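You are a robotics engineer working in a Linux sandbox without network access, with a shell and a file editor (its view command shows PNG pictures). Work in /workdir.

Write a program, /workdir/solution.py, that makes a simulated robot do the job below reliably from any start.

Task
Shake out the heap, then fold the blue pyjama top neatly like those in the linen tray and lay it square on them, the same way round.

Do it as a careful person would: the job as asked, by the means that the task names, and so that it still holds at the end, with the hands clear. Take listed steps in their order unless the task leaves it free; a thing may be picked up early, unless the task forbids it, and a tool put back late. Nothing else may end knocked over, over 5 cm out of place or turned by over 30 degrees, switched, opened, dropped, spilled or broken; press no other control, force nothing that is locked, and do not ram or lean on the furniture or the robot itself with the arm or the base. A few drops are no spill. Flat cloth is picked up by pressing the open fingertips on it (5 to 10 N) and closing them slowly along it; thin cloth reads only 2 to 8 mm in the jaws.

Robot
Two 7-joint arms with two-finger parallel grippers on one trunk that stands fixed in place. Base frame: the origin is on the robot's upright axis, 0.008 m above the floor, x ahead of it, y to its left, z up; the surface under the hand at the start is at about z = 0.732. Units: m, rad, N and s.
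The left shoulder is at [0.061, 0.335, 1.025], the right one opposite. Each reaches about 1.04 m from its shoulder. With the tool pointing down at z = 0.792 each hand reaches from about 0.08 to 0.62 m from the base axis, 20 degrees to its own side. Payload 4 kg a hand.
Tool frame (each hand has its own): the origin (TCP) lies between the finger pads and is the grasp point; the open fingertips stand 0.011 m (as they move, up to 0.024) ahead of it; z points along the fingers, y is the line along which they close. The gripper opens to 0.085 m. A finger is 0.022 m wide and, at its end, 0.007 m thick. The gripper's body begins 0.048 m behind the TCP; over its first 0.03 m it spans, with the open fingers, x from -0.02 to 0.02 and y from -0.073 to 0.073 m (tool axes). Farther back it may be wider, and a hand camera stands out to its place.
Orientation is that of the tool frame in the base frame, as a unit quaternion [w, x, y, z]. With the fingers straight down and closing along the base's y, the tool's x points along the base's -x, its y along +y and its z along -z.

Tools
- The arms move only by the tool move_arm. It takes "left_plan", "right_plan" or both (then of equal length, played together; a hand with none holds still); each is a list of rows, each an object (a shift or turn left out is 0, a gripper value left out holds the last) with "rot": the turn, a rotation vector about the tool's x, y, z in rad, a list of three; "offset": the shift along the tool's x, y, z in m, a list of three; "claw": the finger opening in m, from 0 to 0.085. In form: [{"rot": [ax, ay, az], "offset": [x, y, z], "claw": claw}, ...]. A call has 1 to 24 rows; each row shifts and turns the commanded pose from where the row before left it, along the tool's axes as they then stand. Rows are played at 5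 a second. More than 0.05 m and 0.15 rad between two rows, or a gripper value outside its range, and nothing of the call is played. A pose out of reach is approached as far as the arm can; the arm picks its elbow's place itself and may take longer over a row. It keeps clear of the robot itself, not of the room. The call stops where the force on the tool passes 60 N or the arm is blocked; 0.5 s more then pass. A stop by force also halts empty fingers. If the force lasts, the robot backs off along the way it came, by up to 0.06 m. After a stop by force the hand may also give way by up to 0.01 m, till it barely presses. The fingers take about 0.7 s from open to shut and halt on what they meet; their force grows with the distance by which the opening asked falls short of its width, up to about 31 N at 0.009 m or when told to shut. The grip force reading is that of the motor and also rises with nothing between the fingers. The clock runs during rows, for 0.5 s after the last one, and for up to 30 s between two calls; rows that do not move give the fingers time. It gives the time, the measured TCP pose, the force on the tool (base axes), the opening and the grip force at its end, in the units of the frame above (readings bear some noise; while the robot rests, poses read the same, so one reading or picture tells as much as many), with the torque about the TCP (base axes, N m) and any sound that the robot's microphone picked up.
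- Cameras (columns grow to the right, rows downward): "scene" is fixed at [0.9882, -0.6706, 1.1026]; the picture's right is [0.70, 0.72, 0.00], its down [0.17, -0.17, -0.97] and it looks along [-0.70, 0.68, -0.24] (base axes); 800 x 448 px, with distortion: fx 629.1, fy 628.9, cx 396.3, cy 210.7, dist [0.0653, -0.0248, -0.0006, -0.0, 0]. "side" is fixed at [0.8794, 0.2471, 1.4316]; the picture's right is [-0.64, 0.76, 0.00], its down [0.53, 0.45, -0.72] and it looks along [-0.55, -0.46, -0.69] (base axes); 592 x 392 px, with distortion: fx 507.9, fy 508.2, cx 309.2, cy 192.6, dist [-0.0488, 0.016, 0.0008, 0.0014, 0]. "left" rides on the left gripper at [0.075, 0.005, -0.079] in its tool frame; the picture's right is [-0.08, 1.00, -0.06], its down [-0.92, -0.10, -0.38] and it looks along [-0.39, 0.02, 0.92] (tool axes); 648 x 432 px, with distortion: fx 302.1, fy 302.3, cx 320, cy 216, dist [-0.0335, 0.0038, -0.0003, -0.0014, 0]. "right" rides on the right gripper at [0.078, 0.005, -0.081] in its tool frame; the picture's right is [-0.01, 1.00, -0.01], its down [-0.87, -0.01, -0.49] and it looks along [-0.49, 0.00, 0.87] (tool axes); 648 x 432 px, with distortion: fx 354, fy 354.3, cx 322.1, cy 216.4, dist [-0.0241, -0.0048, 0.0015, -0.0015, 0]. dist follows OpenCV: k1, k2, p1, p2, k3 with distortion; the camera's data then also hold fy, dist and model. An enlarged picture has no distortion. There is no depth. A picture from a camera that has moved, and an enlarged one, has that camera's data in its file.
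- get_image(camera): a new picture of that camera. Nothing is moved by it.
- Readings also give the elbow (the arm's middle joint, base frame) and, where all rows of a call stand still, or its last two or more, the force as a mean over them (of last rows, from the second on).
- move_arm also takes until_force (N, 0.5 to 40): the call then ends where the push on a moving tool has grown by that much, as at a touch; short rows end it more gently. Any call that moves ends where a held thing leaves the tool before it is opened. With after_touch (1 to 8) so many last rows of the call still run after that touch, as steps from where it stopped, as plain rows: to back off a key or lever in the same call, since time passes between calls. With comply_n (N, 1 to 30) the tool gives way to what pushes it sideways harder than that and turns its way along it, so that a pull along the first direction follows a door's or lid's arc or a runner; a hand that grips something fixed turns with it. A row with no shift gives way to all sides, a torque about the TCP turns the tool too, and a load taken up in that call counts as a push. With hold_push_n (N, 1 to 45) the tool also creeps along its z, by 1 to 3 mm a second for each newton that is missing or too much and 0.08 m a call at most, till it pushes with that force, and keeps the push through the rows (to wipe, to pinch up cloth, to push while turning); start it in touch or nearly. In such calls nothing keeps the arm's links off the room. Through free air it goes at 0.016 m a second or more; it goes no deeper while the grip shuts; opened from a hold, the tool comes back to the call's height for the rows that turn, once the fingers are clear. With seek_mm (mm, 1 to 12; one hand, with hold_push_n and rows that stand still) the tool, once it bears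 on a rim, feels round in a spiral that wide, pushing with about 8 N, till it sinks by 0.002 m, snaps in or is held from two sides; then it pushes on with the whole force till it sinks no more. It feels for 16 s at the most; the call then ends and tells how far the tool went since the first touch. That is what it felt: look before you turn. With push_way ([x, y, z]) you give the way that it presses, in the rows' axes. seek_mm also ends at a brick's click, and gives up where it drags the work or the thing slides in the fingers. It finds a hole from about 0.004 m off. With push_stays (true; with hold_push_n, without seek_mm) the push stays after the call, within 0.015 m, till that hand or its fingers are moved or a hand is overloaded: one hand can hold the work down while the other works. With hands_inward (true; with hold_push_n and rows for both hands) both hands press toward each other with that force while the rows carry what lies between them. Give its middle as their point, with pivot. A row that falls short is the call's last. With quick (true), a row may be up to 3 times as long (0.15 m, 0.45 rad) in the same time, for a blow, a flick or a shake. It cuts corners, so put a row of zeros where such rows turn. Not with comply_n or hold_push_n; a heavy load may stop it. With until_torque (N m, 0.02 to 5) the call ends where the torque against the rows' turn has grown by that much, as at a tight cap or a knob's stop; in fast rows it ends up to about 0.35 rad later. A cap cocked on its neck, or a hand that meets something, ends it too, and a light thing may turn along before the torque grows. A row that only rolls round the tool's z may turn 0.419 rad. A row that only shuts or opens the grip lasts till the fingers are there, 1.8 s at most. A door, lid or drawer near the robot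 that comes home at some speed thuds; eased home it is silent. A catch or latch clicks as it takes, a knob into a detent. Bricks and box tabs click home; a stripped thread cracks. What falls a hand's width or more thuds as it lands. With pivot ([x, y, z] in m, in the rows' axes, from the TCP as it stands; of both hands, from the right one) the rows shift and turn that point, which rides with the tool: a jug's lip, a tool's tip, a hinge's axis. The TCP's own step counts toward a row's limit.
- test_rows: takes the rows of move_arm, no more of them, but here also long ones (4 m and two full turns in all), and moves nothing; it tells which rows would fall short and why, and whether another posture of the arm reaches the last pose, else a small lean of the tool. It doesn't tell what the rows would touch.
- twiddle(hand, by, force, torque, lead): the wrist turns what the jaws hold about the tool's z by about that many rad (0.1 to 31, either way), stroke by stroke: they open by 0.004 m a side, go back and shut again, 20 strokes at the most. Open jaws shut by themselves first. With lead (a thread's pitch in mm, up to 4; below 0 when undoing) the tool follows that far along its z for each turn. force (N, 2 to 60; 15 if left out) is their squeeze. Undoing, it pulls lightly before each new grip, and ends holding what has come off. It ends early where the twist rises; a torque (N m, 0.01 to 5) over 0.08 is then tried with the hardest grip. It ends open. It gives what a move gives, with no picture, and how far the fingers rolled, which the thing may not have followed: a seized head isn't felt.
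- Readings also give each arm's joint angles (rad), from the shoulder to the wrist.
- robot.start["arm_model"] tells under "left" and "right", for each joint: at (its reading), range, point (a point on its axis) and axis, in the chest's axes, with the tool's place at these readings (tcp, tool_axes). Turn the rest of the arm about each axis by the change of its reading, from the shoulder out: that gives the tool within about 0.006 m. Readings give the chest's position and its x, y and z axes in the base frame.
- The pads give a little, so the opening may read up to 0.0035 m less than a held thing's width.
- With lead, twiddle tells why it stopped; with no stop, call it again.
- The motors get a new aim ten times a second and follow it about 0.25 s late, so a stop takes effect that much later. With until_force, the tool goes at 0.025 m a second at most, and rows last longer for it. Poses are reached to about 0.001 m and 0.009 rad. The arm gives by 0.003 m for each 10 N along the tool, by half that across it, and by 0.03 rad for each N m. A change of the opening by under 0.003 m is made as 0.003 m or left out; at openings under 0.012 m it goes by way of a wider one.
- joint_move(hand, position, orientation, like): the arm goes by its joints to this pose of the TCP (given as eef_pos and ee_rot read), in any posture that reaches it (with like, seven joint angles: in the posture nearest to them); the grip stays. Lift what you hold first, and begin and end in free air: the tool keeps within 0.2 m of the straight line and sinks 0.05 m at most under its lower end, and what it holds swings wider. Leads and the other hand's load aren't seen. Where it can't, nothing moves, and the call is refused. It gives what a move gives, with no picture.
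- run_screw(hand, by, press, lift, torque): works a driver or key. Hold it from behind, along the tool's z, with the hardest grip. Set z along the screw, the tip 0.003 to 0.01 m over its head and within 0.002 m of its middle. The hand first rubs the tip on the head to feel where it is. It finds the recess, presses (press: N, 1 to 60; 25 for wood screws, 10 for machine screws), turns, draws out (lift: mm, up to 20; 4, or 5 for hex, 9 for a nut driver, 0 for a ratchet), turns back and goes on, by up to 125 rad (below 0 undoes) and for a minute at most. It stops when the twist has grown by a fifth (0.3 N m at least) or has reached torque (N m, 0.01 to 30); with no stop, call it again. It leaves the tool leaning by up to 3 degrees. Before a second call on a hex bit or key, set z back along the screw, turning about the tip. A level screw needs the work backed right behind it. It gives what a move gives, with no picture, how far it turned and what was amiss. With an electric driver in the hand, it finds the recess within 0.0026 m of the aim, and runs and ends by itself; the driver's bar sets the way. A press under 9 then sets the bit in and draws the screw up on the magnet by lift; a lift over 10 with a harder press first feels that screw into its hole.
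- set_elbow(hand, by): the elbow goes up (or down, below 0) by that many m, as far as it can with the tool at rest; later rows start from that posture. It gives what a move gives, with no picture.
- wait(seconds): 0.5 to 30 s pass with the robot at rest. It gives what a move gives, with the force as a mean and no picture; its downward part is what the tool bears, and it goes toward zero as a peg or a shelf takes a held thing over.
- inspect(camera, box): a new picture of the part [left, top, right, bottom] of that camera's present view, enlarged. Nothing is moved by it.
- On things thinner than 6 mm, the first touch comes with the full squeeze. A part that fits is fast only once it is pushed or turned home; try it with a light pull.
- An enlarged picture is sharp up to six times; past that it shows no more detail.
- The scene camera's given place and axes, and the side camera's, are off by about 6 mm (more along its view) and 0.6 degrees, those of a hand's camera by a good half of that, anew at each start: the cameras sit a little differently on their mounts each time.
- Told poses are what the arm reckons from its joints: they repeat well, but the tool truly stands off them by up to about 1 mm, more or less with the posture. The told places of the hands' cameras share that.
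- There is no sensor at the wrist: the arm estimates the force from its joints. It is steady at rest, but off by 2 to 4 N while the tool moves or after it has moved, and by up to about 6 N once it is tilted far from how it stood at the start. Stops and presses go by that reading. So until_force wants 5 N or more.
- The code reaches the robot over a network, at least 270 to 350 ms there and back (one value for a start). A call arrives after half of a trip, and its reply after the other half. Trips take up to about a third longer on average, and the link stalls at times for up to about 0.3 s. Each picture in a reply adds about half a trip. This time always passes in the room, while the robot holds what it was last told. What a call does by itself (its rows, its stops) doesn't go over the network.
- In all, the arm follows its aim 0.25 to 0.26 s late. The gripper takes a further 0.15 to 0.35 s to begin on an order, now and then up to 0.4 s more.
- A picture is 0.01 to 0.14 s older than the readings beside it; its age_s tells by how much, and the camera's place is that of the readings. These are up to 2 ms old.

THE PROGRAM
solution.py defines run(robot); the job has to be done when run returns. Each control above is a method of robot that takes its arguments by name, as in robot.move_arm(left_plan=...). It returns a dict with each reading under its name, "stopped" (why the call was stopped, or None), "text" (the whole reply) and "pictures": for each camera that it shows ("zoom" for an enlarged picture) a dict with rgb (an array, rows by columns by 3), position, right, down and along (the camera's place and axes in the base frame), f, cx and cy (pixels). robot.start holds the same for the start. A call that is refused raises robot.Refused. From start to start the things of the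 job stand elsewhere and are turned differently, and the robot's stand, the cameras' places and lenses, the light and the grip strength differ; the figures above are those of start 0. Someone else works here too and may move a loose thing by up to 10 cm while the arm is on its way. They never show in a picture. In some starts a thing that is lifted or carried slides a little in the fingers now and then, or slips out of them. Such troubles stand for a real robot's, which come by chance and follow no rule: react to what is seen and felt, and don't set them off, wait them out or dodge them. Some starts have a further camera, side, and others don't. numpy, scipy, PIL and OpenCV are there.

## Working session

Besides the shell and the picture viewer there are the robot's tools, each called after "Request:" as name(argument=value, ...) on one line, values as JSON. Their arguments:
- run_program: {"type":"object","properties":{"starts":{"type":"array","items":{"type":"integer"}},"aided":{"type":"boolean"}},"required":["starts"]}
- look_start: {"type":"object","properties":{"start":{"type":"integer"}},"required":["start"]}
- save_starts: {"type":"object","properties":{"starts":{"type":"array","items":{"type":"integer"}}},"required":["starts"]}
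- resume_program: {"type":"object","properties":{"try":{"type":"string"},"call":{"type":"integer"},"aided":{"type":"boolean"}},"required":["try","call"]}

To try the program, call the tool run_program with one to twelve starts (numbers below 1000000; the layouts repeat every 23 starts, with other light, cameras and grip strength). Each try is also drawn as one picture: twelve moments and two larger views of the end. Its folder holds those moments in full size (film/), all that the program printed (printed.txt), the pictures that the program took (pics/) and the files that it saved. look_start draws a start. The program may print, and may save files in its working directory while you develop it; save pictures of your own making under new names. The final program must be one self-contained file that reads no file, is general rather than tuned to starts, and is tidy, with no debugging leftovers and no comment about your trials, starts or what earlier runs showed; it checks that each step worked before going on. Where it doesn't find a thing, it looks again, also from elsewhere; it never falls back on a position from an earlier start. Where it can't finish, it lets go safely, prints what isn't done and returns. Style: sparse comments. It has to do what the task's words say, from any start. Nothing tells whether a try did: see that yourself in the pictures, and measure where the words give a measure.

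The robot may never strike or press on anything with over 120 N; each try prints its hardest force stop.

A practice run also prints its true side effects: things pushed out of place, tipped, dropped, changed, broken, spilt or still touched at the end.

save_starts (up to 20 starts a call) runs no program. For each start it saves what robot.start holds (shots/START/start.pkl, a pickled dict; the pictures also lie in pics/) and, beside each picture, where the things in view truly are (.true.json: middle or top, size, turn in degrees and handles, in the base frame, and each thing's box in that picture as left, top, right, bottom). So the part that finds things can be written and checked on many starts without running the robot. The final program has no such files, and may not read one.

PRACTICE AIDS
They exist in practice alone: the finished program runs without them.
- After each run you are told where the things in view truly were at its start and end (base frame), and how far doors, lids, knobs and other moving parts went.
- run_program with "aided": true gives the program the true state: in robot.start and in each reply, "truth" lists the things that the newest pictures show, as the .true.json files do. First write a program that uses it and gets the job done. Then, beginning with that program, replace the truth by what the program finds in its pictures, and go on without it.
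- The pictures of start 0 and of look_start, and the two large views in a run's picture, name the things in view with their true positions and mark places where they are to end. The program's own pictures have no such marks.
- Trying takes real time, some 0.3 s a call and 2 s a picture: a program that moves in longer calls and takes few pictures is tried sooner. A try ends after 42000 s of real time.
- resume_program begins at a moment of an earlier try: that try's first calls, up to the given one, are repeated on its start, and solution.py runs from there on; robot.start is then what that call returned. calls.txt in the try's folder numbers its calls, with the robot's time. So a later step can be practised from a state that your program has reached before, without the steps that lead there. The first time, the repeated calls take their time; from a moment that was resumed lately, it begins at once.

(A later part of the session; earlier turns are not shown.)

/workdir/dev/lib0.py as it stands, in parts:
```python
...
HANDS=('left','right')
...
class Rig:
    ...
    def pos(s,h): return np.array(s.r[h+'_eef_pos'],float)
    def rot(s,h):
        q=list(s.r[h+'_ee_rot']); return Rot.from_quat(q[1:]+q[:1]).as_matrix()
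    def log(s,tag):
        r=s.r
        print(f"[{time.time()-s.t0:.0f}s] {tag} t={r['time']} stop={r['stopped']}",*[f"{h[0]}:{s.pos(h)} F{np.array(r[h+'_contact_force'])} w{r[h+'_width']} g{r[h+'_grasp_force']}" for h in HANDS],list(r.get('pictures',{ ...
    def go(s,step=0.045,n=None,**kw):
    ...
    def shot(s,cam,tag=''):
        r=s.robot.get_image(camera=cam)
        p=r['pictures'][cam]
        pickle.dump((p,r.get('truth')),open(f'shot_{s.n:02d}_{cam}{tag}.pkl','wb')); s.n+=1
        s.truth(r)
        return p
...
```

View /workdir/view/a.jpg

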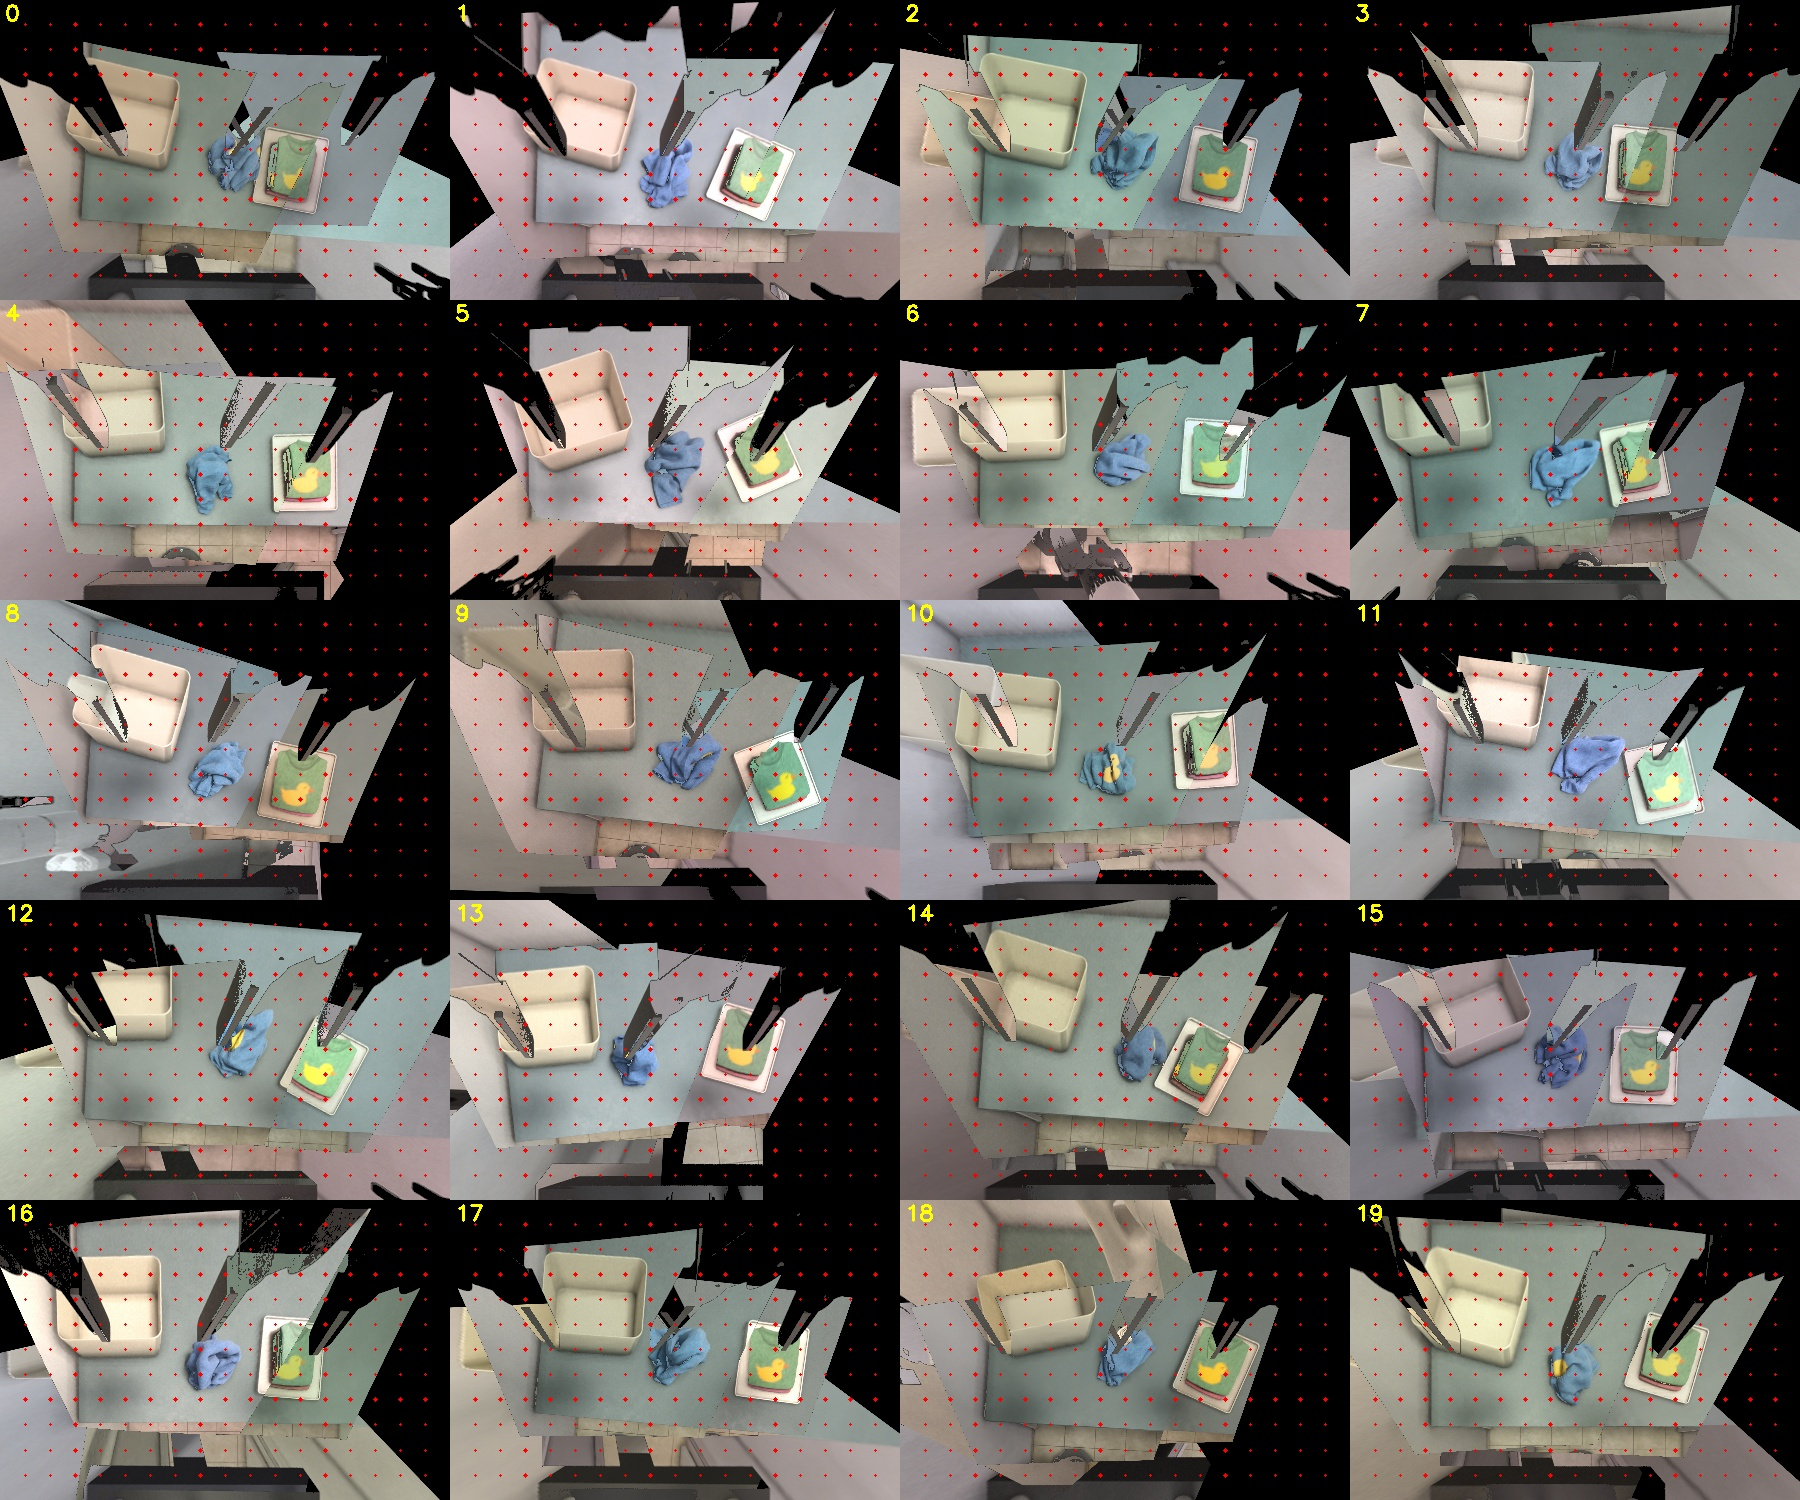

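```bash
cd /workdir; cat > dev/kin0.py <<'E'
import numpy as np
from scipy.spatial.transform import Rotation as Rot
import cv2
def turn(v): return cv2.Rodrigues(np.asarray(v,float))[0]
def rotvec(R): return Rot.from_matrix(R).as_rotvec()
def aim(head,tilt,spin=0):
    h,t,s=np.radians([head,tilt,spin])
    return turn([0,0,h])@turn([0,-t,0])@np.diag([1.,-1,-1])@turn([0,0,s])
class Kin:
    def __init__(s,start,h):
        m=start['arm_model'][h]; C=np.array(start['chest axes']).T; c=np.array(start['chest position'])
        s.at=np.array(m['at']); s.lo,s.hi=np.array(m['range']).T
        s.pt=np.array(m['point'])@C.T+c; s.ax=np.array(m['axis'])@C.T
        s.ax/=np.linalg.norm(s.ax,axis=1)[:,None]
        s.tcp=C@m['tcp']+c; s.R=C@np.array(m['tool_axes']).T
        s.side=1 if h=='left' else -1
    def fk(s,q):
        R=np.eye(3);t=np.zeros(3);P=[];A=[]
        for i in range(7):
            P.append(R@s.pt[i]+t);A.append(R@s.ax[i])
            R=R@turn(s.ax[i]*(q[i]-s.at[i])); t=P[-1]-R@s.pt[i]
        return R@s.tcp+t,R@s.R,np.array(P),np.array(A)
    def ik(s,q,p,R,ey=None,it=60):
        q=np.array(q,float)
        for k in range(it):
            p0,R0,P,A=s.fk(q)
            e=np.r_[p-p0,rotvec(R@R0.T)]
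            J=np.vstack([np.cross(A,p0-P).T,A.T])
            if ey is not None:
                je=np.r_[np.cross(A[:3],P[3]-P[:3])[:,1],0,0,0,0]
                w=0.3 if k<it-15 else 0
                J=np.vstack([J,w*je]); e=np.r_[e,w*(ey-P[3][1])]
            if np.abs(e).max()<2e-4: break
            dq=J.T@np.linalg.solve(J@J.T+1e-4*np.eye(len(e)),e)
            q=np.clip(q+dq*min(1,0.3/np.abs(dq).max()),s.lo,s.hi)
        return q,np.abs(e[:6]).max()
E
cat > dev/t2.py <<'E'
from kin0 import *
import pickle
np.set_printoptions(precision=2,suppress=True,linewidth=200)
for st in [0,2]:
    d=pickle.load(open(f'../shots/{st}/start.pkl','rb'))
    for h in ['left','right']:
        k=Kin(d,h); print(st,h,k.fk(np.zeros(7))[3].round(0).tolist()); 
print(k.fk(np.zeros(7))[2].round(4).tolist(),k.fk(np.zeros(7))[:2])
d=pickle.load(open(f'../shots/0/start.pkl','rb'))
k=Kin(d,'left');q0=np.array([0.2,0.3,0,1.3,0,1.2,0])
for p,a in [([.55,.2,1.3],(0,30)),([.55,.2,1.4],(0,40)),([.5,.1,1.45],(-30,70)),([.5,.0,1.45],(-45,90)),([.5,.0,.85],(-45,90)),([.5,.0,.85],(-45,70)),([.4,-.1,.85],(-70,80)),([.45,.2,.75],(0,0)),([.45,.2,.75],(0,45)),([.9,.2,.75],(0,45)),([.3,.15,1.0],(0,20)),([.35,.15,1.2],(0,45)),([.35,.15,.8],(0,30)),([.7,-.3,.8],(-45,45)),([.75,-.36,.8],(-45,65))]:
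    q,e=k.ik(q0,np.array(p),aim(*a)); print(p,a,q,round(e,4),k.fk(q)[2][3],k.fk(q)[2][5])
E
cd dev; python3 t2.py; cd ..
cat > dev/e2.py <<'E'
def run(robot):
    g=Rig(robot)
    print('T0',time.time())
    K={h:Kin(robot.start,h) for h in HANDS}
    data=[]
    def jm(h,p,R):
        k=K[h]; q,e=k.ik(np.array([0.,0.3,0,1.3,0,1.2,0]),np.array(p),R,ey=k.side*0.28)
        x=Rot.from_matrix(R).as_quat()
        g.r=robot.joint_move(hand=h,position=list(p),orientation=[x[3],x[0],x[1],x[2]],like=q.tolist())
        g.log('jm'); print(q,g.r[h+'_joint angles'],g.r[h+'_elbow'])
    jm('right',[.5,-.25,1.15],aim(0,30))
    print(g.r['text'])
    jm('left',[.5,.2,1.15],aim(0,30))
    for p,a in [([.55,.2,1.35],(0,40)),([.5,.15,1.45],(-30,70)),([.5,.1,1.45],(-45,90)),([.5,.1,.98],(-45,70)),([.45,.2,.95],(0,0)),([.45,.2,.95],(0,20,60)),([.45,.2,.95],(0,20,-60)),([.85,.2,.98],(0,45)),([.35,.15,1.2],(0,45)),([.35,.15,.85],(0,30)),([.55,.2,1.35],(0,40))]:
        tg={'left':(np.array(p),aim(*a)),'right':(np.array(p)*[1,-1,1],aim(-a[0],a[1],-a[2] if len(a)>2 else 0))}
        pred={}
        for h in HANDS:
            q=np.array(g.r[h+'_joint angles']);p0,R0=g.pos(h),g.rot(h);rv=rotvec(R0.T@tg[h][1])
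            for f in np.linspace(0,1,12)[1:]: q,e=K[h].ik(q,p0+f*(tg[h][0]-p0),R0@turn(rv*f))
            pred[h]=q
        if K['left'].fk(pred['left'])[2][3][1]>0.39: print('skip',p,a); continue
        before={h:g.r[h+'_joint angles'] for h in HANDS}
        g.go(**tg)
        for h in HANDS:
            print('   ',h,p,a,pred[h],g.r[h+'_joint angles'],K[h].fk(pred[h])[2][3],g.r[h+'_elbow'])
            data.append((h,before[h],g.r[h+'_joint angles']))
    g.shot('left');g.shot('right')
    pickle.dump(data,open('data.pkl','wb'))
    print('T1',time.time())
E
cat dev/lib0.py dev/kin0.py dev/e2.py > solution.py
```

```text
0 left [[0.0, 0.0, -1.0], [-0.0, 1.0, 0.0], [0.0, -0.0, 1.0], [-0.0, 1.0, 0.0], [-0.0, -0.0, 1.0], [-0.0, 1.0, 0.0], [0.0, -0.0, 1.0]]
0 right [[0.0, 0.0, 1.0], [-0.0, 1.0, 0.0], [-0.0, 0.0, -1.0], [-0.0, 1.0, 0.0], [0.0, -0.0, -1.0], [-0.0, 1.0, 0.0], [0.0, 0.0, -1.0]]
2 left [[0.0, 0.0, -1.0], [0.0, 1.0, 0.0], [-0.0, -0.0, 1.0], [0.0, 1.0, -0.0], [-0.0, 0.0, 1.0], [0.0, 1.0, -0.0], [-0.0, 0.0, 1.0]]
2 right [[0.0, 0.0, 1.0], [0.0, 1.0, 0.0], [0.0, -0.0, -1.0], [0.0, 1.0, 0.0], [0.0, 0.0, -1.0], [0.0, 1.0, 0.0], [0.0, -0.0, -1.0]]
[[0.0599, -0.3299, 0.8963], [0.0599, -0.3353, 1.0247], [0.0599, -0.3417, 1.2351], [0.0599, -0.3354, 1.4454], [0.0598, -0.3289, 1.6539], [0.0598, -0.3288, 1.7598], [0.0597, -0.3286, 1.9273]] (array([ 0.06, -0.33,  2.07]), array([[-1., -0., -0.],
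       [ 0., -1.,  0.],
       [-0.,  0.,  1.]]))
[0.55, 0.2, 1.3] (0, 30) [ 0.38  0.17  0.02  0.97  0.18  1.5  -0.33] 0.0 [0.13 0.31 1.44] [0.4  0.2  1.57]
[0.55, 0.2, 1.4] (0, 40) [ 0.41  0.18 -0.02  0.71  0.27  1.6  -0.32] 0.0 [0.13 0.31 1.44] [0.35 0.2  1.64]
[0.5, 0.1, 1.45] (-30, 70) [ 0.28 -0.2  -0.09  1.38 -0.23  0.75  0.2 ] 0.0 [-0.02  0.36  1.44] [0.25 0.25 1.56]
[0.5, 0.0, 1.45] (-45, 90) [ 1.14 -0.21  0.52  1.71 -1.24  0.16  1.33] 0.0 [0.03 0.41 1.44] [0.28 0.22 1.45]
[0.5, 0.0, 0.85] (-45, 90) [ 0.05  1.46 -0.46  2.33  0.62 -1.81  0.73] 0.0 [0.48 0.32 1.08] [0.28 0.22 0.85]
[0.5, 0.0, 0.85] (-45, 70) [ 0.02  1.13 -0.62  2.42  0.19 -1.35  0.65] 0.0 [0.44 0.33 1.21] [0.29 0.21 0.96]
[0.4, -0.1, 0.85] (-70, 80) [-0.23  1.66 -1.05  2.32  0.45 -0.94  1.31] 0.0 [0.47 0.44 0.99] [0.3  0.19 0.9 ]
[0.45, 0.2, 0.75] (0, 0) [ 0.32  0.71 -0.    1.98  0.    0.45 -0.32] 0.0 [0.32 0.25 1.34] [0.45 0.2  1.06]
[0.45, 0.2, 0.75] (0, 45) [ 1.08  1.09  0.59  2.53 -0.1  -1.02 -0.84] 0.053 [0.24 0.   1.22] [0.25 0.19 0.96]
[0.9, 0.2, 0.75] (0, 45) [ 0.31  1.22  0.23  1.06 -0.01  0.11 -0.3 ] 0.0002 [0.44 0.22 1.17] [0.68 0.2  0.97]
[0.3, 0.15, 1.0] (0, 20) [ 0.54 -0.12 -0.33  2.19  0.3   0.86 -1.05] 0.0 [0.02 0.36 1.44] [0.19 0.15 1.29]
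[0.35, 0.15, 1.2] (0, 45) [ 0.39 -0.34 -0.48  1.88  0.49  1.09 -1.02] 0.0 [-0.07  0.39  1.42] [0.13 0.15 1.42]
[0.35, 0.15, 0.8] (0, 30) [ 1.7   0.85  1.18  2.53  0.94 -0.48 -1.81] 0.0487 [0.03 0.01 1.3 ] [0.21 0.13 1.07]
[0.7, -0.3, 0.8] (-45, 45) [ 0.73  1.25 -0.12  0.79  0.23  0.33 -0.12] 0.0 [0.36 0.07 1.16] [ 0.55 -0.15  1.02]
[0.75, -0.36, 0.8] (-45, 65) [ 0.79  1.44  0.03  0.61  0.22 -0.05 -0.25] 0.0 [0.36 0.04 1.08] [ 0.55 -0.16  0.93]
```

Request:
run_program(starts=[0,2,9,13], aided=true)

```text
start 0: the program ran to its end; ended at 44 s after 11 calls; force stops 0; side effects: none; picture: runs/003_start0/film.png
truly, at the start (base frame, m): blue pyjama top middle [0.64, -0.132, 0.763], its own corners (two of the hem, then the upper outer ends) [[0.722, -0.093, 0.733], [0.621, -0.112, 0.733], [0.549, -0.107, 0.733], [0.67, -0.189, 0.733]], the middle of its top edge [0.547, -0.151, 0.738], 19% lying open; folded green pyjama top middle [0.614, -0.355, 0.768], turned -100.0 degrees; folded pink pyjama top middle [0.611, -0.369, 0.747], turned -102.0 degrees; linen tray middle [0.612, -0.36, 0.737], turned -101.0 degrees
truly, at the end (base frame, m): blue pyjama top middle [0.64, -0.132, 0.763], its own corners (two of the hem, then the upper outer ends) [[0.722, -0.093, 0.733], [0.621, -0.112, 0.733], [0.549, -0.107, 0.733], [0.67, -0.189, 0.733]], the middle of its top edge [0.547, -0.151, 0.738], 19% lying open
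166, 0.337, 2.098, 0.166, 0.571, -1.578] [0.117 0.288 1.439] [0.117, 0.287, 1.439]
    right [0.45, 0.2, 0.95] (0, 20, -60) [-1.707 -0.558 -1.624  2.065 -0.797  0.81  -0.576] [-1.703, -0.565, -1.62, 2.063, -0.798, 0.815, -0.579] [ 0.079 -0.102  1.378] [0.0789, -0.1001, 1.377]
[25s] go t=32.4 stop=None l:[0.85  0.197 0.98 ] F[-1.1 -3.4 -1.1] w0.0851 g0.0 r:[ 0.85  -0.201  0.98 ] F[0.1 0.2 0.9] w0.0851 g0.1 []
    left [0.85, 0.2, 0.98] (0, 45) [ 0.225  0.784  0.007  1.191  0.379  0.42  -0.509] [0.25, 0.784, 0.047, 1.19, 0.311, 0.417, -0.466] [0.35  0.269 1.323] [0.349, 0.2621, 1.3229]
    right [0.85, 0.2, 0.98] (0, 45) [-2.577 -0.908 -2.299  1.175 -0.95   0.569  0.413] [-2.571, -0.911, -2.285, 1.178, -0.969, 0.574, 0.421] [ 0.334 -0.137  1.28 ] [0.3341, -0.1362, 1.2792]
skip [0.35, 0.15, 1.2] (0, 45)
[29s] go t=37.7 stop=None l:[0.349 0.152 0.85 ] F[-1.1 -2.8  2. ] w0.0851 g0.1 r:[ 0.35  -0.152  0.849] F[0.2 0.1 1.1] w0.0851 g0.2 []
    left [0.35, 0.15, 0.85] (0, 30) [ 1.65   0.466  0.977  2.531  0.212 -0.07  -1.015] [0.541, 0.384, -0.469, 2.524, 1.676, 0.592, -2.545] [0.053 0.136 1.398] [0.1961, 0.255, 1.416]
    right [0.35, 0.15, 0.85] (0, 30) [-2.04  -0.356 -2.787  2.524 -1.196 -0.261  0.44 ] [-1.909, -0.379, -2.623, 2.524, -1.079, -0.206, 0.328] [ 0.111 -0.189  1.418] [0.096, -0.1749, 1.415]
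[34s] go t=43.4 stop=None l:[0.55 0.2  1.35] F[-3.  -5.4 -0.6] w0.0851 g0.0 r:[ 0.551 -0.203  1.349] F[-0.9  0.2  0.7] w0.0851 g0.0 []
    left [0.55, 0.2, 1.35] (0, 40) [ 0.183  0.105 -0.285  0.995  0.321  1.405 -0.404] [0.223, 0.099, -0.236, 1.002, 0.312, 1.401, -0.4] [0.102 0.328 1.443] [0.1011, 0.326, 1.444]
    right [0.55, 0.2, 1.35] (0, 40) [-2.286 -0.122 -2.503  0.989 -3.054 -1.374  2.907] [-1.841, -0.36, -1.484, 0.976, -0.508, 1.464, 0.093] [ 0.083 -0.277  1.442] [0.09, -0.1792, 1.416]
   truth {'centre': [0.64, -0.132, 0.763], 'corners': [[0.693, -0.215, 0.736], [0.681, -0.037, 0.768], [0.537, -0.101, 0.737], [0.58, -0.221, 0.743]], 'top_z': 0.831, 'own_corners': [[0.722, -0.093, 0.733], [0.621, -0.112, 0.733], [0.549, -0.107, 0.733], [0.67, -0.189, 0.733]], 'lies_open': 0.19, 'neck': [0.547, -0.151, 0.738]}
   truth {'centre': [0.64, -0.132, 0.763], 'corners': [[0.693, -0.215, 0.736], [0.681, -0.037, 0.768], [0.537, -0.101, 0.737], [0.58, -0.221, 0.743]], 'top_z': 0.831, 'own_corners': [[0.722, -0.093, 0.733], [0.621, -0.112, 0.733], [0.549, -0.107, 0.733], [0.67, -0.189, 0.733]], 'lies_open': 0.19, 'neck': [0.547, -0.151, 0.738]}
T1 1799050042.509998

start 2: the program ran to its end; ended at 45 s after 11 calls; force stops 0; side effects: none; picture: runs/003_start2/film.png
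truly, at the start (base frame, m): blue pyjama top middle [0.649, -0.071, 0.767], its own corners (two of the hem, then the upper outer ends) [[0.652, -0.124, 0.738], [0.636, -0.078, 0.739], [0.651, 0.036, 0.74], [0.734, -0.121, 0.738]], the middle of its top edge [0.613, -0.029, 0.769], 20% lying open; folded green pyjama top middle [0.619, -0.458, 0.773], turned -101.0 degrees; folded pink pyjama top middle [0.616, -0.472, 0.752], turned -103.0 degrees; wash tub middle [0.774, 0.263, 0.782], turned -102.0 degrees; linen tray middle [0.617, -0.463, 0.742], turned -102.0 degrees
truly, at the end (base frame, m): blue pyjama top middle [0.649, -0.071, 0.767], its own corners (two of the hem, then the upper outer ends) [[0.652, -0.124, 0.738], [0.636, -0.078, 0.739], [0.651, 0.036, 0.74], [0.734, -0.121, 0.738]], the middle of its top edge [0.613, -0.029, 0.769], 20% lying open
23, 2.093, 0.182, 0.579, -1.592] [0.119 0.294 1.44 ] [0.1201, 0.2929, 1.44]
    right [0.45, 0.2, 0.95] (0, 20, -60) [-1.704 -0.572 -1.607  2.065 -0.815  0.824 -0.558] [-1.703, -0.569, -1.611, 2.065, -0.812, 0.817, -0.571] [ 0.079 -0.097  1.375] [0.0789, -0.099, 1.3759]
[24s] go t=32.7 stop=None l:[0.85  0.199 0.981] F[-2.9  1.5 -0.7] w0.0853 g0.0 r:[ 0.849 -0.199  0.979] F[ 0.6  0.8 -0.3] w0.0853 g0.0 []
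    left [0.85, 0.2, 0.98] (0, 45) [ 0.2    0.785 -0.043  1.192  0.456  0.429 -0.562] [0.199, 0.785, -0.047, 1.187, 0.445, 0.436, -0.546] [0.352 0.276 1.323] [0.352, 0.2771, 1.3227]
    right [0.85, 0.2, 0.98] (0, 45) [-2.572 -0.911 -2.287  1.175 -0.964  0.575  0.421] [-2.571, -0.915, -2.283, 1.169, -0.96, 0.585, 0.415] [ 0.334 -0.136  1.279] [0.3351, -0.1349, 1.278]
skip [0.35, 0.15, 1.2] (0, 45)
[28s] go t=38.8 stop=None l:[0.352 0.15  0.847] F[-1.1  1.8  0.1] w0.0853 g0.2 r:[ 0.352 -0.15   0.848] F[0.2 1.2 0.3] w0.0853 g0.0 []
    left [0.35, 0.15, 0.85] (0, 30) [ 1.665  0.475  0.998  2.531  0.392 -0.073 -1.195] [0.321, 0.496, -0.792, 2.515, 1.669, 0.787, -2.56] [0.05  0.133 1.397] [0.2479, 0.275, 1.3969]
    right [0.35, 0.15, 0.85] (0, 30) [-2.031 -0.356 -2.776  2.524 -1.191 -0.257  0.436] [-1.913, -0.387, -2.623, 2.52, -1.03, -0.204, 0.276] [ 0.11  -0.189  1.418] [0.0981, -0.1719, 1.4131]
[32s] go t=44.0 stop=None l:[0.549 0.197 1.349] F[-2.   1.8 -0.3] w0.0853 g0.0 r:[ 0.55  -0.203  1.35 ] F[-0.2  0.3  0. ] w0.0853 g0.1 []
    left [0.55, 0.2, 1.35] (0, 40) [-0.166  0.142 -0.75   0.985  0.442  1.43  -0.469] [-0.089, 0.134, -0.656, 0.984, 0.419, 1.433, -0.456] [0.114 0.346 1.442] [0.1119, 0.341, 1.442]
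    right [0.55, 0.2, 1.35] (0, 40) [-1.825 -0.354 -1.488  0.978 -0.49   1.455  0.083] [-1.834, -0.374, -1.438, 0.979, -0.546, 1.473, 0.119] [ 0.087 -0.18   1.417] [0.091, -0.173, 1.414]
   truth {'centre': [0.649, -0.071, 0.767], 'corners': [[0.76, -0.066, 0.75], [0.643, 0.036, 0.743], [0.544, -0.071, 0.739], [0.664, -0.173, 0.744]], 'top_z': 0.846, 'own_corners': [[0.652, -0.124, 0.738], [0.636, -0.078, 0.739], [0.651, 0.036, 0.74], [0.734, -0.121, 0.738]], 'lies_open': 0.2, 'neck': [0.613, -0.029, 0.769]}
   truth {'centre': [0.649, -0.071, 0.767], 'corners': [[0.76, -0.066, 0.75], [0.643, 0.036, 0.743], [0.544, -0.071, 0.739], [0.664, -0.173, 0.744]], 'top_z': 0.846, 'own_corners': [[0.652, -0.124, 0.738], [0.636, -0.078, 0.739], [0.651, 0.036, 0.74], [0.734, -0.121, 0.738]], 'lies_open': 0.2, 'neck': [0.613, -0.029, 0.769]}
T1 1799050047.2145813

start 9: the program ran to its end; ended at 45 s after 11 calls; force stops 0; side effects: none; picture: runs/003_start9/film.png
truly, at the start (base frame, m): blue pyjama top middle [0.631, -0.132, 0.771], its own corners (two of the hem, then the upper outer ends) [[0.7, -0.181, 0.74], [0.673, -0.129, 0.739], [0.619, -0.02, 0.739], [0.614, -0.217, 0.739]], the middle of its top edge [0.621, -0.182, 0.74], 22% lying open; folded green pyjama top middle [0.584, -0.491, 0.774], turned -68.0 degrees; folded pink pyjama top middle [0.585, -0.503, 0.753], turned -71.0 degrees; linen tray middle [0.584, -0.496, 0.743], turned -69.0 degrees
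truly, at the end (base frame, m): blue pyjama top middle [0.631, -0.132, 0.771], its own corners (two of the hem, then the upper outer ends) [[0.7, -0.181, 0.74], [0.673, -0.129, 0.739], [0.619, -0.02, 0.739], [0.614, -0.217, 0.739]], the middle of its top edge [0.621, -0.182, 0.74], 22% lying open
4, 0.438, 2.107, 0.115, 0.56, -1.531] [0.114 0.281 1.439] [0.1141, 0.2831, 1.4391]
    right [0.45, 0.2, 0.95] (0, 20, -60) [-1.712 -0.538 -1.647  2.065 -0.771  0.79  -0.6  ] [-1.717, -0.539, -1.642, 2.063, -0.777, 0.799, -0.593] [ 0.079 -0.109  1.383] [0.0799, -0.109, 1.383]
[23s] go t=31.8 stop=None l:[0.85  0.197 0.979] F[ 1.  -1.7  1.5] w0.085 g0.1 r:[ 0.85  -0.201  0.98 ] F[ 1.   0.4 -2.5] w0.085 g0.1 []
    left [0.85, 0.2, 0.98] (0, 45) [ 0.255  0.783  0.067  1.193  0.286  0.411 -0.444] [0.258, 0.785, 0.066, 1.185, 0.278, 0.422, -0.431] [0.349 0.261 1.323] [0.3491, 0.2589, 1.3219]
    right [0.85, 0.2, 0.98] (0, 45) [-2.587 -0.9   -2.325  1.175 -0.921  0.558  0.4  ] [-2.585, -0.902, -2.316, 1.175, -0.93, 0.564, 0.398] [ 0.334 -0.141  1.283] [0.334, -0.14, 1.282]
skip [0.35, 0.15, 1.2] (0, 45)
[28s] go t=38.0 stop=None l:[0.352 0.149 0.847] F[ 1.2 -0.6  0.7] w0.085 g0.0 r:[ 0.35  -0.152  0.849] F[ 2.3  0.6 -1.2] w0.085 g0.1 []
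    left [0.35, 0.15, 0.85] (0, 30) [ 1.646  0.466  0.971  2.531  0.172 -0.07  -0.977] [0.51, 0.419, -0.529, 2.513, 1.684, 0.639, -2.564] [0.053 0.136 1.398] [0.21, 0.2529, 1.411]
    right [0.35, 0.15, 0.85] (0, 30) [-2.002 -0.36  -2.739  2.524 -1.17  -0.243  0.416] [-1.913, -0.379, -2.621, 2.527, -1.035, -0.202, 0.291] [ 0.107 -0.185  1.418] [0.0969, -0.1751, 1.415]
[32s] go t=43.7 stop=None l:[0.549 0.204 1.35 ] F[-0.1 -1.4  0.5] w0.085 g0.0 r:[ 0.549 -0.201  1.35 ] F[-0.3 -1.3 -2.1] w0.085 g0.1 []
    left [0.55, 0.2, 1.35] (0, 40) [ 0.118  0.11  -0.368  0.994  0.34   1.408 -0.415] [0.183, 0.094, -0.265, 1.005, 0.302, 1.398, -0.394] [0.104 0.331 1.443] [0.0992, 0.329, 1.444]
    right [0.55, 0.2, 1.35] (0, 40) [-1.826 -0.354 -1.488  0.979 -0.49   1.454  0.084] [-1.822, -0.375, -1.436, 0.981, -0.536, 1.47, 0.101] [ 0.087 -0.18   1.417] [0.089, -0.1719, 1.414]
   truth {'centre': [0.631, -0.132, 0.771], 'corners': [[0.714, -0.036, 0.743], [0.615, -0.008, 0.743], [0.545, -0.166, 0.743], [0.653, -0.232, 0.752]], 'top_z': 0.858, 'own_corners': [[0.7, -0.181, 0.74], [0.673, -0.129, 0.739], [0.619, -0.02, 0.739], [0.614, -0.217, 0.739]], 'lies_open': 0.22, 'neck': [0.621, -0.182, 0.74]}
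   truth {'centre': [0.631, -0.132, 0.771], 'corners': [[0.714, -0.036, 0.743], [0.615, -0.008, 0.743], [0.545, -0.166, 0.743], [0.653, -0.232, 0.752]], 'top_z': 0.858, 'own_corners': [[0.7, -0.181, 0.74], [0.673, -0.129, 0.739], [0.619, -0.02, 0.739], [0.614, -0.217, 0.739]], 'lies_open': 0.22, 'neck': [0.621, -0.182, 0.74]}
T1 1799050035.2176409

start 13: the program ran to its end; ended at 49 s after 12 calls; force stops 0; side effects: none; picture: runs/003_start13/film.png
truly, at the start (base frame, m): blue pyjama top middle [0.652, 0.081, 0.765], its own corners (two of the hem, then the upper outer ends) [[0.706, 0.095, 0.745], [0.689, 0.119, 0.732], [0.573, 0.104, 0.732], [0.718, 0.125, 0.732]], the middle of its top edge [0.675, 0.059, 0.735], 16% lying open; folded green pyjama top middle [0.705, -0.36, 0.767], turned -105.0 degrees; folded pink pyjama top middle [0.7, -0.364, 0.746], turned -107.0 degrees; linen tray middle [0.703, -0.364, 0.736], turned -106.0 degrees; wash tub middle [0.766, 0.39, 0.776], turned -84.0 degrees
truly, at the end (base frame, m): blue pyjama top middle [0.652, 0.081, 0.765], its own corners (two of the hem, then the upper outer ends) [[0.706, 0.095, 0.745], [0.689, 0.119, 0.732], [0.573, 0.104, 0.732], [0.718, 0.125, 0.732]], the middle of its top edge [0.675, 0.059, 0.735], 16% lying open
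.577] [0.644, 0.159, 0.251, 2.101, 0.175, 0.567, -1.583] [0.119 0.292 1.44 ] [0.1181, 0.2941, 1.4401]
    right [0.45, 0.2, 0.95] (0, 20, -60) [-0.248  0.252 -0.804  2.072  0.588  0.663 -1.987] [-0.234, 0.244, -0.784, 2.07, 0.576, 0.663, -1.988] [ 0.156 -0.362  1.434] [0.153, -0.3601, 1.4341]
[27s] go t=37.3 stop=None l:[0.85  0.199 0.979] F[ 0.1  0.5 -1.1] w0.085 g0.0 r:[ 0.85  -0.199  0.979] F[ 0.2 -0.1 -0.5] w0.085 g0.0 []
    left [0.85, 0.2, 0.98] (0, 45) [ 0.206  0.785 -0.031  1.192  0.437  0.426 -0.55 ] [0.227, 0.787, 0.003, 1.185, 0.398, 0.431, -0.525] [0.352 0.274 1.323] [0.3521, 0.268, 1.3221]
    right [0.85, 0.2, 0.98] (0, 45) [-0.098  0.892 -0.7    1.176  1.221  0.674 -0.982] [-0.098, 0.895, -0.705, 1.176, 1.234, 0.677, -0.988] [ 0.383 -0.369  1.292] [0.384, -0.3691, 1.291]
skip [0.35, 0.15, 1.2] (0, 45)
[31s] go t=43.4 stop=None l:[0.35  0.152 0.849] F[-1.6 -0.4 -2. ] w0.085 g0.2 r:[ 0.35  -0.151  0.852] F[ 1.2 -0.6 -0.1] w0.085 g0.1 []
    left [0.35, 0.15, 0.85] (0, 30) [ 1.658  0.473  0.989  2.531  0.327 -0.074 -1.13 ] [0.454, 0.417, -0.586, 2.524, 1.684, 0.651, -2.559] [0.051 0.134 1.397] [0.2131, 0.2631, 1.411]
    right [0.35, 0.15, 0.85] (0, 30) [ 0.343  0.461 -0.751  2.51   1.643  0.742 -2.528] [0.337, 0.447, -0.747, 2.512, 1.641, 0.726, -2.513] [ 0.235 -0.275  1.404] [0.23, -0.278, 1.4059]
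[34s] go t=47.6 stop=None l:[0.55 0.2  1.35] F[1.7 0.5 0.1] w0.085 g0.1 r:[ 0.551 -0.202  1.349] F[ 0.8 -0.5 -0.1] w0.085 g0.0 []
    left [0.55, 0.2, 1.35] (0, 40) [ 0.066  0.113 -0.433  0.994  0.353  1.41  -0.422] [0.133, 0.112, -0.346, 0.988, 0.333, 1.412, -0.408] [0.105 0.333 1.443] [0.1051, 0.3297, 1.4428]
    right [0.55, 0.2, 1.35] (0, 40) [-0.109  0.132 -0.664  0.989  0.414  1.422 -0.455] [-0.066, 0.131, -0.59, 0.981, 0.377, 1.426, -0.429] [ 0.111 -0.342  1.443] [0.1108, -0.3399, 1.442]
   truth {'centre': [0.652, 0.081, 0.765], 'corners': [[0.745, 0.145, 0.744], [0.56, 0.108, 0.733], [0.563, 0.022, 0.737], [0.711, 0.001, 0.734]], 'top_z': 0.841, 'own_corners': [[0.706, 0.095, 0.745], [0.689, 0.119, 0.732], [0.573, 0.104, 0.732], [0.718, 0.125, 0.732]], 'lies_open': 0.16, 'neck': [0.675, 0.059, 0.735]}
   truth {'centre': [0.652, 0.081, 0.765], 'corners': [[0.745, 0.145, 0.744], [0.56, 0.108, 0.733], [0.563, 0.022, 0.737], [0.711, 0.001, 0.734]], 'top_z': 0.841, 'own_corners': [[0.706, 0.095, 0.745], [0.689, 0.119, 0.732], [0.573, 0.104, 0.732], [0.718, 0.125, 0.732]], 'lies_open': 0.16, 'neck': [0.675, 0.059, 0.735]}
T1 1799050035.7987893
```

```bash
cd /workdir; grep -H "^T[01]" runs/003*/printed.txt; for s in 0 2 9 13; do grep -A1 "jm t" runs/003_start$s/printed.txt | cut -c1-200; done; grep -A2 "go t" runs/003_start13/printed.txt | cut -c1-210 | head -24
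```

```text
runs/003_start0/printed.txt:T0 1799050006.599412
runs/003_start0/printed.txt:T1 1799050042.509998
runs/003_start13/printed.txt:T0 1799050000.276841
runs/003_start13/printed.txt:T1 1799050035.7987893
runs/003_start2/printed.txt:T0 1799050013.1774747
runs/003_start2/printed.txt:T1 1799050047.2145813
runs/003_start9/printed.txt:T0 1799050001.5049884
runs/003_start9/printed.txt:T1 1799050035.2176409
[6s] jm t=7.9 stop=None l:[0.449 0.1   1.068] F[ 0.3  0.2 -1. ] w0.0851 g0.0 r:[ 0.5  -0.25  1.15] F[0.8 0.  1.2] w0.0851 g0.1 []
[-1.265 -0.118 -1.349  1.671 -0.07   0.976 -0.09 ] [-1.211, -0.096, -1.325, 1.67, -0.033, 0.974, -0.131] [0.0338, -0.2899, 1.4432]
--
[13s] jm t=17.5 stop=None l:[0.5  0.2  1.15] F[-0.7 -2.7 -0.1] w0.0851 g0.1 r:[ 0.5  -0.25  1.15] F[-1.2  0.9  0.4] w0.0851 g0.1 []
[ 0.819 -0.01   0.394  1.667  0.249  1.013 -0.505] [0.581, -0.002, 0.159, 1.658, 0.239, 1.018, -0.497] [0.063, 0.3351, 1.446]
[6s] jm t=8.4 stop=None l:[0.51  0.186 1.009] F[ 0.2  0.4 -0.4] w0.0853 g0.2 r:[ 0.499 -0.25   1.15 ] F[ 0.6  0.6 -0.3] w0.0853 g0.1 []
[-1.262 -0.118 -1.347  1.671 -0.07   0.975 -0.089] [-1.279, -0.14, -1.34, 1.674, -0.105, 0.977, -0.061] [0.0318, -0.271, 1.441]
--
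[13s] jm t=18.2 stop=None l:[0.5   0.2   1.151] F[-1.5  1.5 -1.4] w0.0853 g0.1 r:[ 0.499 -0.25   1.15 ] F[ 0.6  0.4 -0.4] w0.0853 g0.0 []
[ 0.763 -0.009  0.338  1.667  0.249  1.013 -0.506] [0.469, 0.0, 0.044, 1.656, 0.248, 1.016, -0.504] [0.0629, 0.3351, 1.446]
[6s] jm t=7.8 stop=None l:[0.454 0.069 1.067] F[ 0.2 -0.9  1.3] w0.085 g0.1 r:[ 0.5  -0.25  1.15] F[ 0.6 -1.2 -1.6] w0.085 g0.0 []
[-1.264 -0.117 -1.348  1.671 -0.069  0.975 -0.09 ] [-1.225, -0.098, -1.34, 1.669, -0.028, 0.976, -0.131] [0.0341, -0.2888, 1.4431]
--
[12s] jm t=17.3 stop=None l:[0.499 0.2   1.15 ] F[-0.3 -1.7  1. ] w0.085 g0.0 r:[ 0.5  -0.25  1.15] F[ 0.9  0.8 -0.8] w0.085 g0.0 []
[ 0.856 -0.011  0.43   1.668  0.251  1.013 -0.507] [0.654, -0.007, 0.23, 1.667, 0.248, 1.011, -0.503] [0.0619, 0.335, 1.4459]
[6s] jm t=8.3 stop=None l:[0.463 0.284 1.053] F[-2.4  0.2 -1.1] w0.085 g0.0 r:[ 0.5  -0.25  1.15] F[0.2 0.4 0.4] w0.085 g0.0 []
[-1.259 -0.118 -1.343  1.672 -0.071  0.975 -0.09 ] [-1.223, -0.101, -1.326, 1.672, -0.044, 0.974, -0.113] [0.0341, -0.2881, 1.4429]
--
[13s] jm t=19.1 stop=None l:[0.5  0.2  1.15] F[-0.1  0.7 -1.7] w0.085 g0.1 r:[ 0.5  -0.25  1.15] F[-0.3  0.8 -0.4] w0.085 g0.0 []
[ 0.797 -0.01   0.372  1.668  0.249  1.012 -0.506] [0.443, -0.002, 0.021, 1.663, 0.244, 1.005, -0.499] [0.0621, 0.335, 1.446]
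[15s] go t=21.3 stop=None l:[0.55  0.201 1.35 ] F[ 0.1  0.  -0.4] w0.085 g0.1 r:[ 0.55  -0.199  1.349] F[ 0.2 -1.6  0.3] w0.085 g0.0 []
    left [0.55, 0.2, 1.35] (0, 40) [ 0.447  0.092  0.037  1.006  0.26   1.394 -0.37 ] [0.438, 0.094, 0.033, 1.0, 0.253, 1.398, -0.368] [0.097 0.318 1.444] [0.098, 0.3179, 1.444]
    right [0.55, 0.2, 1.35] (0, 40) [-1.86  -0.247 -1.766  0.981 -0.245  1.397 -0.049] [-1.854, -0.253, -1.752, 0.983, -0.253, 1.398, -0.045] [ 0.079 -0.222  1.431] [0.0791, -0.219, 1.4309]
[17s] go t=24.0 stop=None l:[0.5   0.149 1.45 ] F[-1.8  1.6 -1.2] w0.085 g0.0 r:[ 0.5  -0.15  1.45] F[ 0.3  0.4 -2.2] w0.085 g0.0 []
    left [0.5, 0.15, 1.45] (-30, 70) [ 0.548 -0.252  0.225  1.416 -0.233  0.78   0.288] [0.555, -0.253, 0.227, 1.415, -0.223, 0.777, 0.283] [-0.026  0.389  1.433] [-0.026, 0.3899, 1.4319]
    right [0.5, 0.15, 1.45] (-30, 70) [-0.562 -0.267 -0.431  1.399 -0.842  0.972  0.699] [-1.459, 0.429, -2.386, 1.389, 0.693, 0.878, -0.344] [-0.039 -0.275  1.43 ] [0.063, -0.5019, 1.4089]
--
[19s] go t=27.6 stop=None l:[0.449 0.2   0.95 ] F[-1.9 -1.1 -0.2] w0.085 g0.1 r:[ 0.45 -0.2   0.95] F[-0.5  0.4 -0.2] w0.085 g0.0 []
    left [0.45, 0.2, 0.95] (0, 0) [ 0.372  0.342  0.072  1.77  -0.028  1.031 -0.29 ] [0.363, 0.342, 0.061, 1.772, -0.024, 1.031, -0.298] [0.194 0.284 1.421] [0.1941, 0.2849, 1.421]
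    right [0.45, 0.2, 0.95] (0, 0) [-0.347  0.534 -0.992  1.745  0.49   1.133 -0.797] [-0.379, 0.562, -1.058, 1.747, 0.534, 1.15, -0.836] [ 0.254 -0.409  1.39 ] [0.2608, -0.4189, 1.3841]
[21s] go t=30.0 stop=None l:[0.449 0.2   0.95 ] F[-1.4  0.  -0.7] w0.085 g0.0 r:[ 0.45  -0.201  0.95 ] F[-1.   0.5  0.6] w0.085 g0.0 []
    left [0.45, 0.2, 0.95] (0, 20, 60) [ 0.346  0.169 -0.091  2.089  0.291  0.585  0.396] [0.339, 0.166, -0.098, 2.089, 0.29, 0.585, 0.403] [0.128 0.311 1.44 ] [0.127, 0.312, 1.4401]
    right [0.45, 0.2, 0.95] (0, 20, 60) [-0.551  0.474 -1.319  2.065  0.938  0.88  -0.229] [-0.55, 0.476, -1.319, 2.061, 0.937, 0.887, -0.227] [ 0.214 -0.436  1.402] [0.2142, -0.4371, 1.4021]
[24s] go t=33.9 stop=None l:[0.45  0.2   0.951] F[-1.4 -0.2 -1.3] w0.085 g0.1 r:[ 0.45  -0.2    0.951] F[0.1 0.  1.7] w0.085 g0.1 []
    left [0.45, 0.2, 0.95] (0, 20, -60) [ 0.653  0.163  0.262  2.099  0.171  0.569 -1.577] [0.644, 0.159, 0.251, 2.101, 0.175, 0.567, -1.583] [0.119 0.292 1.44 ] [0.1181, 0.2941, 1.4401]
    right [0.45, 0.2, 0.95] (0, 20, -60) [-0.248  0.252 -0.804  2.072  0.588  0.663 -1.987] [-0.234, 0.244, -0.784, 2.07, 0.576, 0.663, -1.988] [ 0.156 -0.362  1.434] [0.153, -0.3601, 1.4341]
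[27s] go t=37.3 stop=None l:[0.85  0.199 0.979] F[ 0.1  0.5 -1.1] w0.085 g0.0 r:[ 0.85  -0.199  0.979] F[ 0.2 -0.1 -0.5] w0.085 g0.0 []
    left [0.85, 0.2, 0.98] (0, 45) [ 0.206  0.785 -0.031  1.192  0.437  0.426 -0.55 ] [0.227, 0.787, 0.003, 1.185, 0.398, 0.431, -0.525] [0.352 0.274 1.323] [0.3521, 0.268, 1.3221]
    right [0.85, 0.2, 0.98] (0, 45) [-0.098  0.892 -0.7    1.176  1.221  0.674 -0.982] [-0.098, 0.895, -0.705, 1.176, 1.234, 0.677, -0.988] [ 0.383 -0.369  1.292] [0.384, -0.3691, 1.291]
--
[31s] go t=43.4 stop=None l:[0.35  0.152 0.849] F[-1.6 -0.4 -2. ] w0.085 g0.2 r:[ 0.35  -0.151  0.852] F[ 1.2 -0.6 -0.1] w0.085 g0.1 []
    left [0.35, 0.15, 0.85] (0, 30) [ 1.658  0.473  0.989  2.531  0.327 -0.074 -1.13 ] [0.454, 0.417, -0.586, 2.524, 1.684, 0.651, -2.559] [0.051 0.134 1.397] [0.2131, 0.2631, 1.411]
    right [0.35, 0.15, 0.85] (0, 30) [ 0.343  0.461 -0.751  2.51   1.643  0.742 -2.528] [0.337, 0.447, -0.747, 2.512, 1.641, 0.726, -2.513] [ 0.235 -0.275  1.404] [0.23, -0.278, 1.4059]
[34s] go t=47.6 stop=None l:[0.55 0.2  1.35] F[1.7 0.5 0.1] w0.085 g0.1 r:[ 0.551 -0.202  1.349] F[ 0.8 -0.5 -0.1] w0.085 g0.0 []
```

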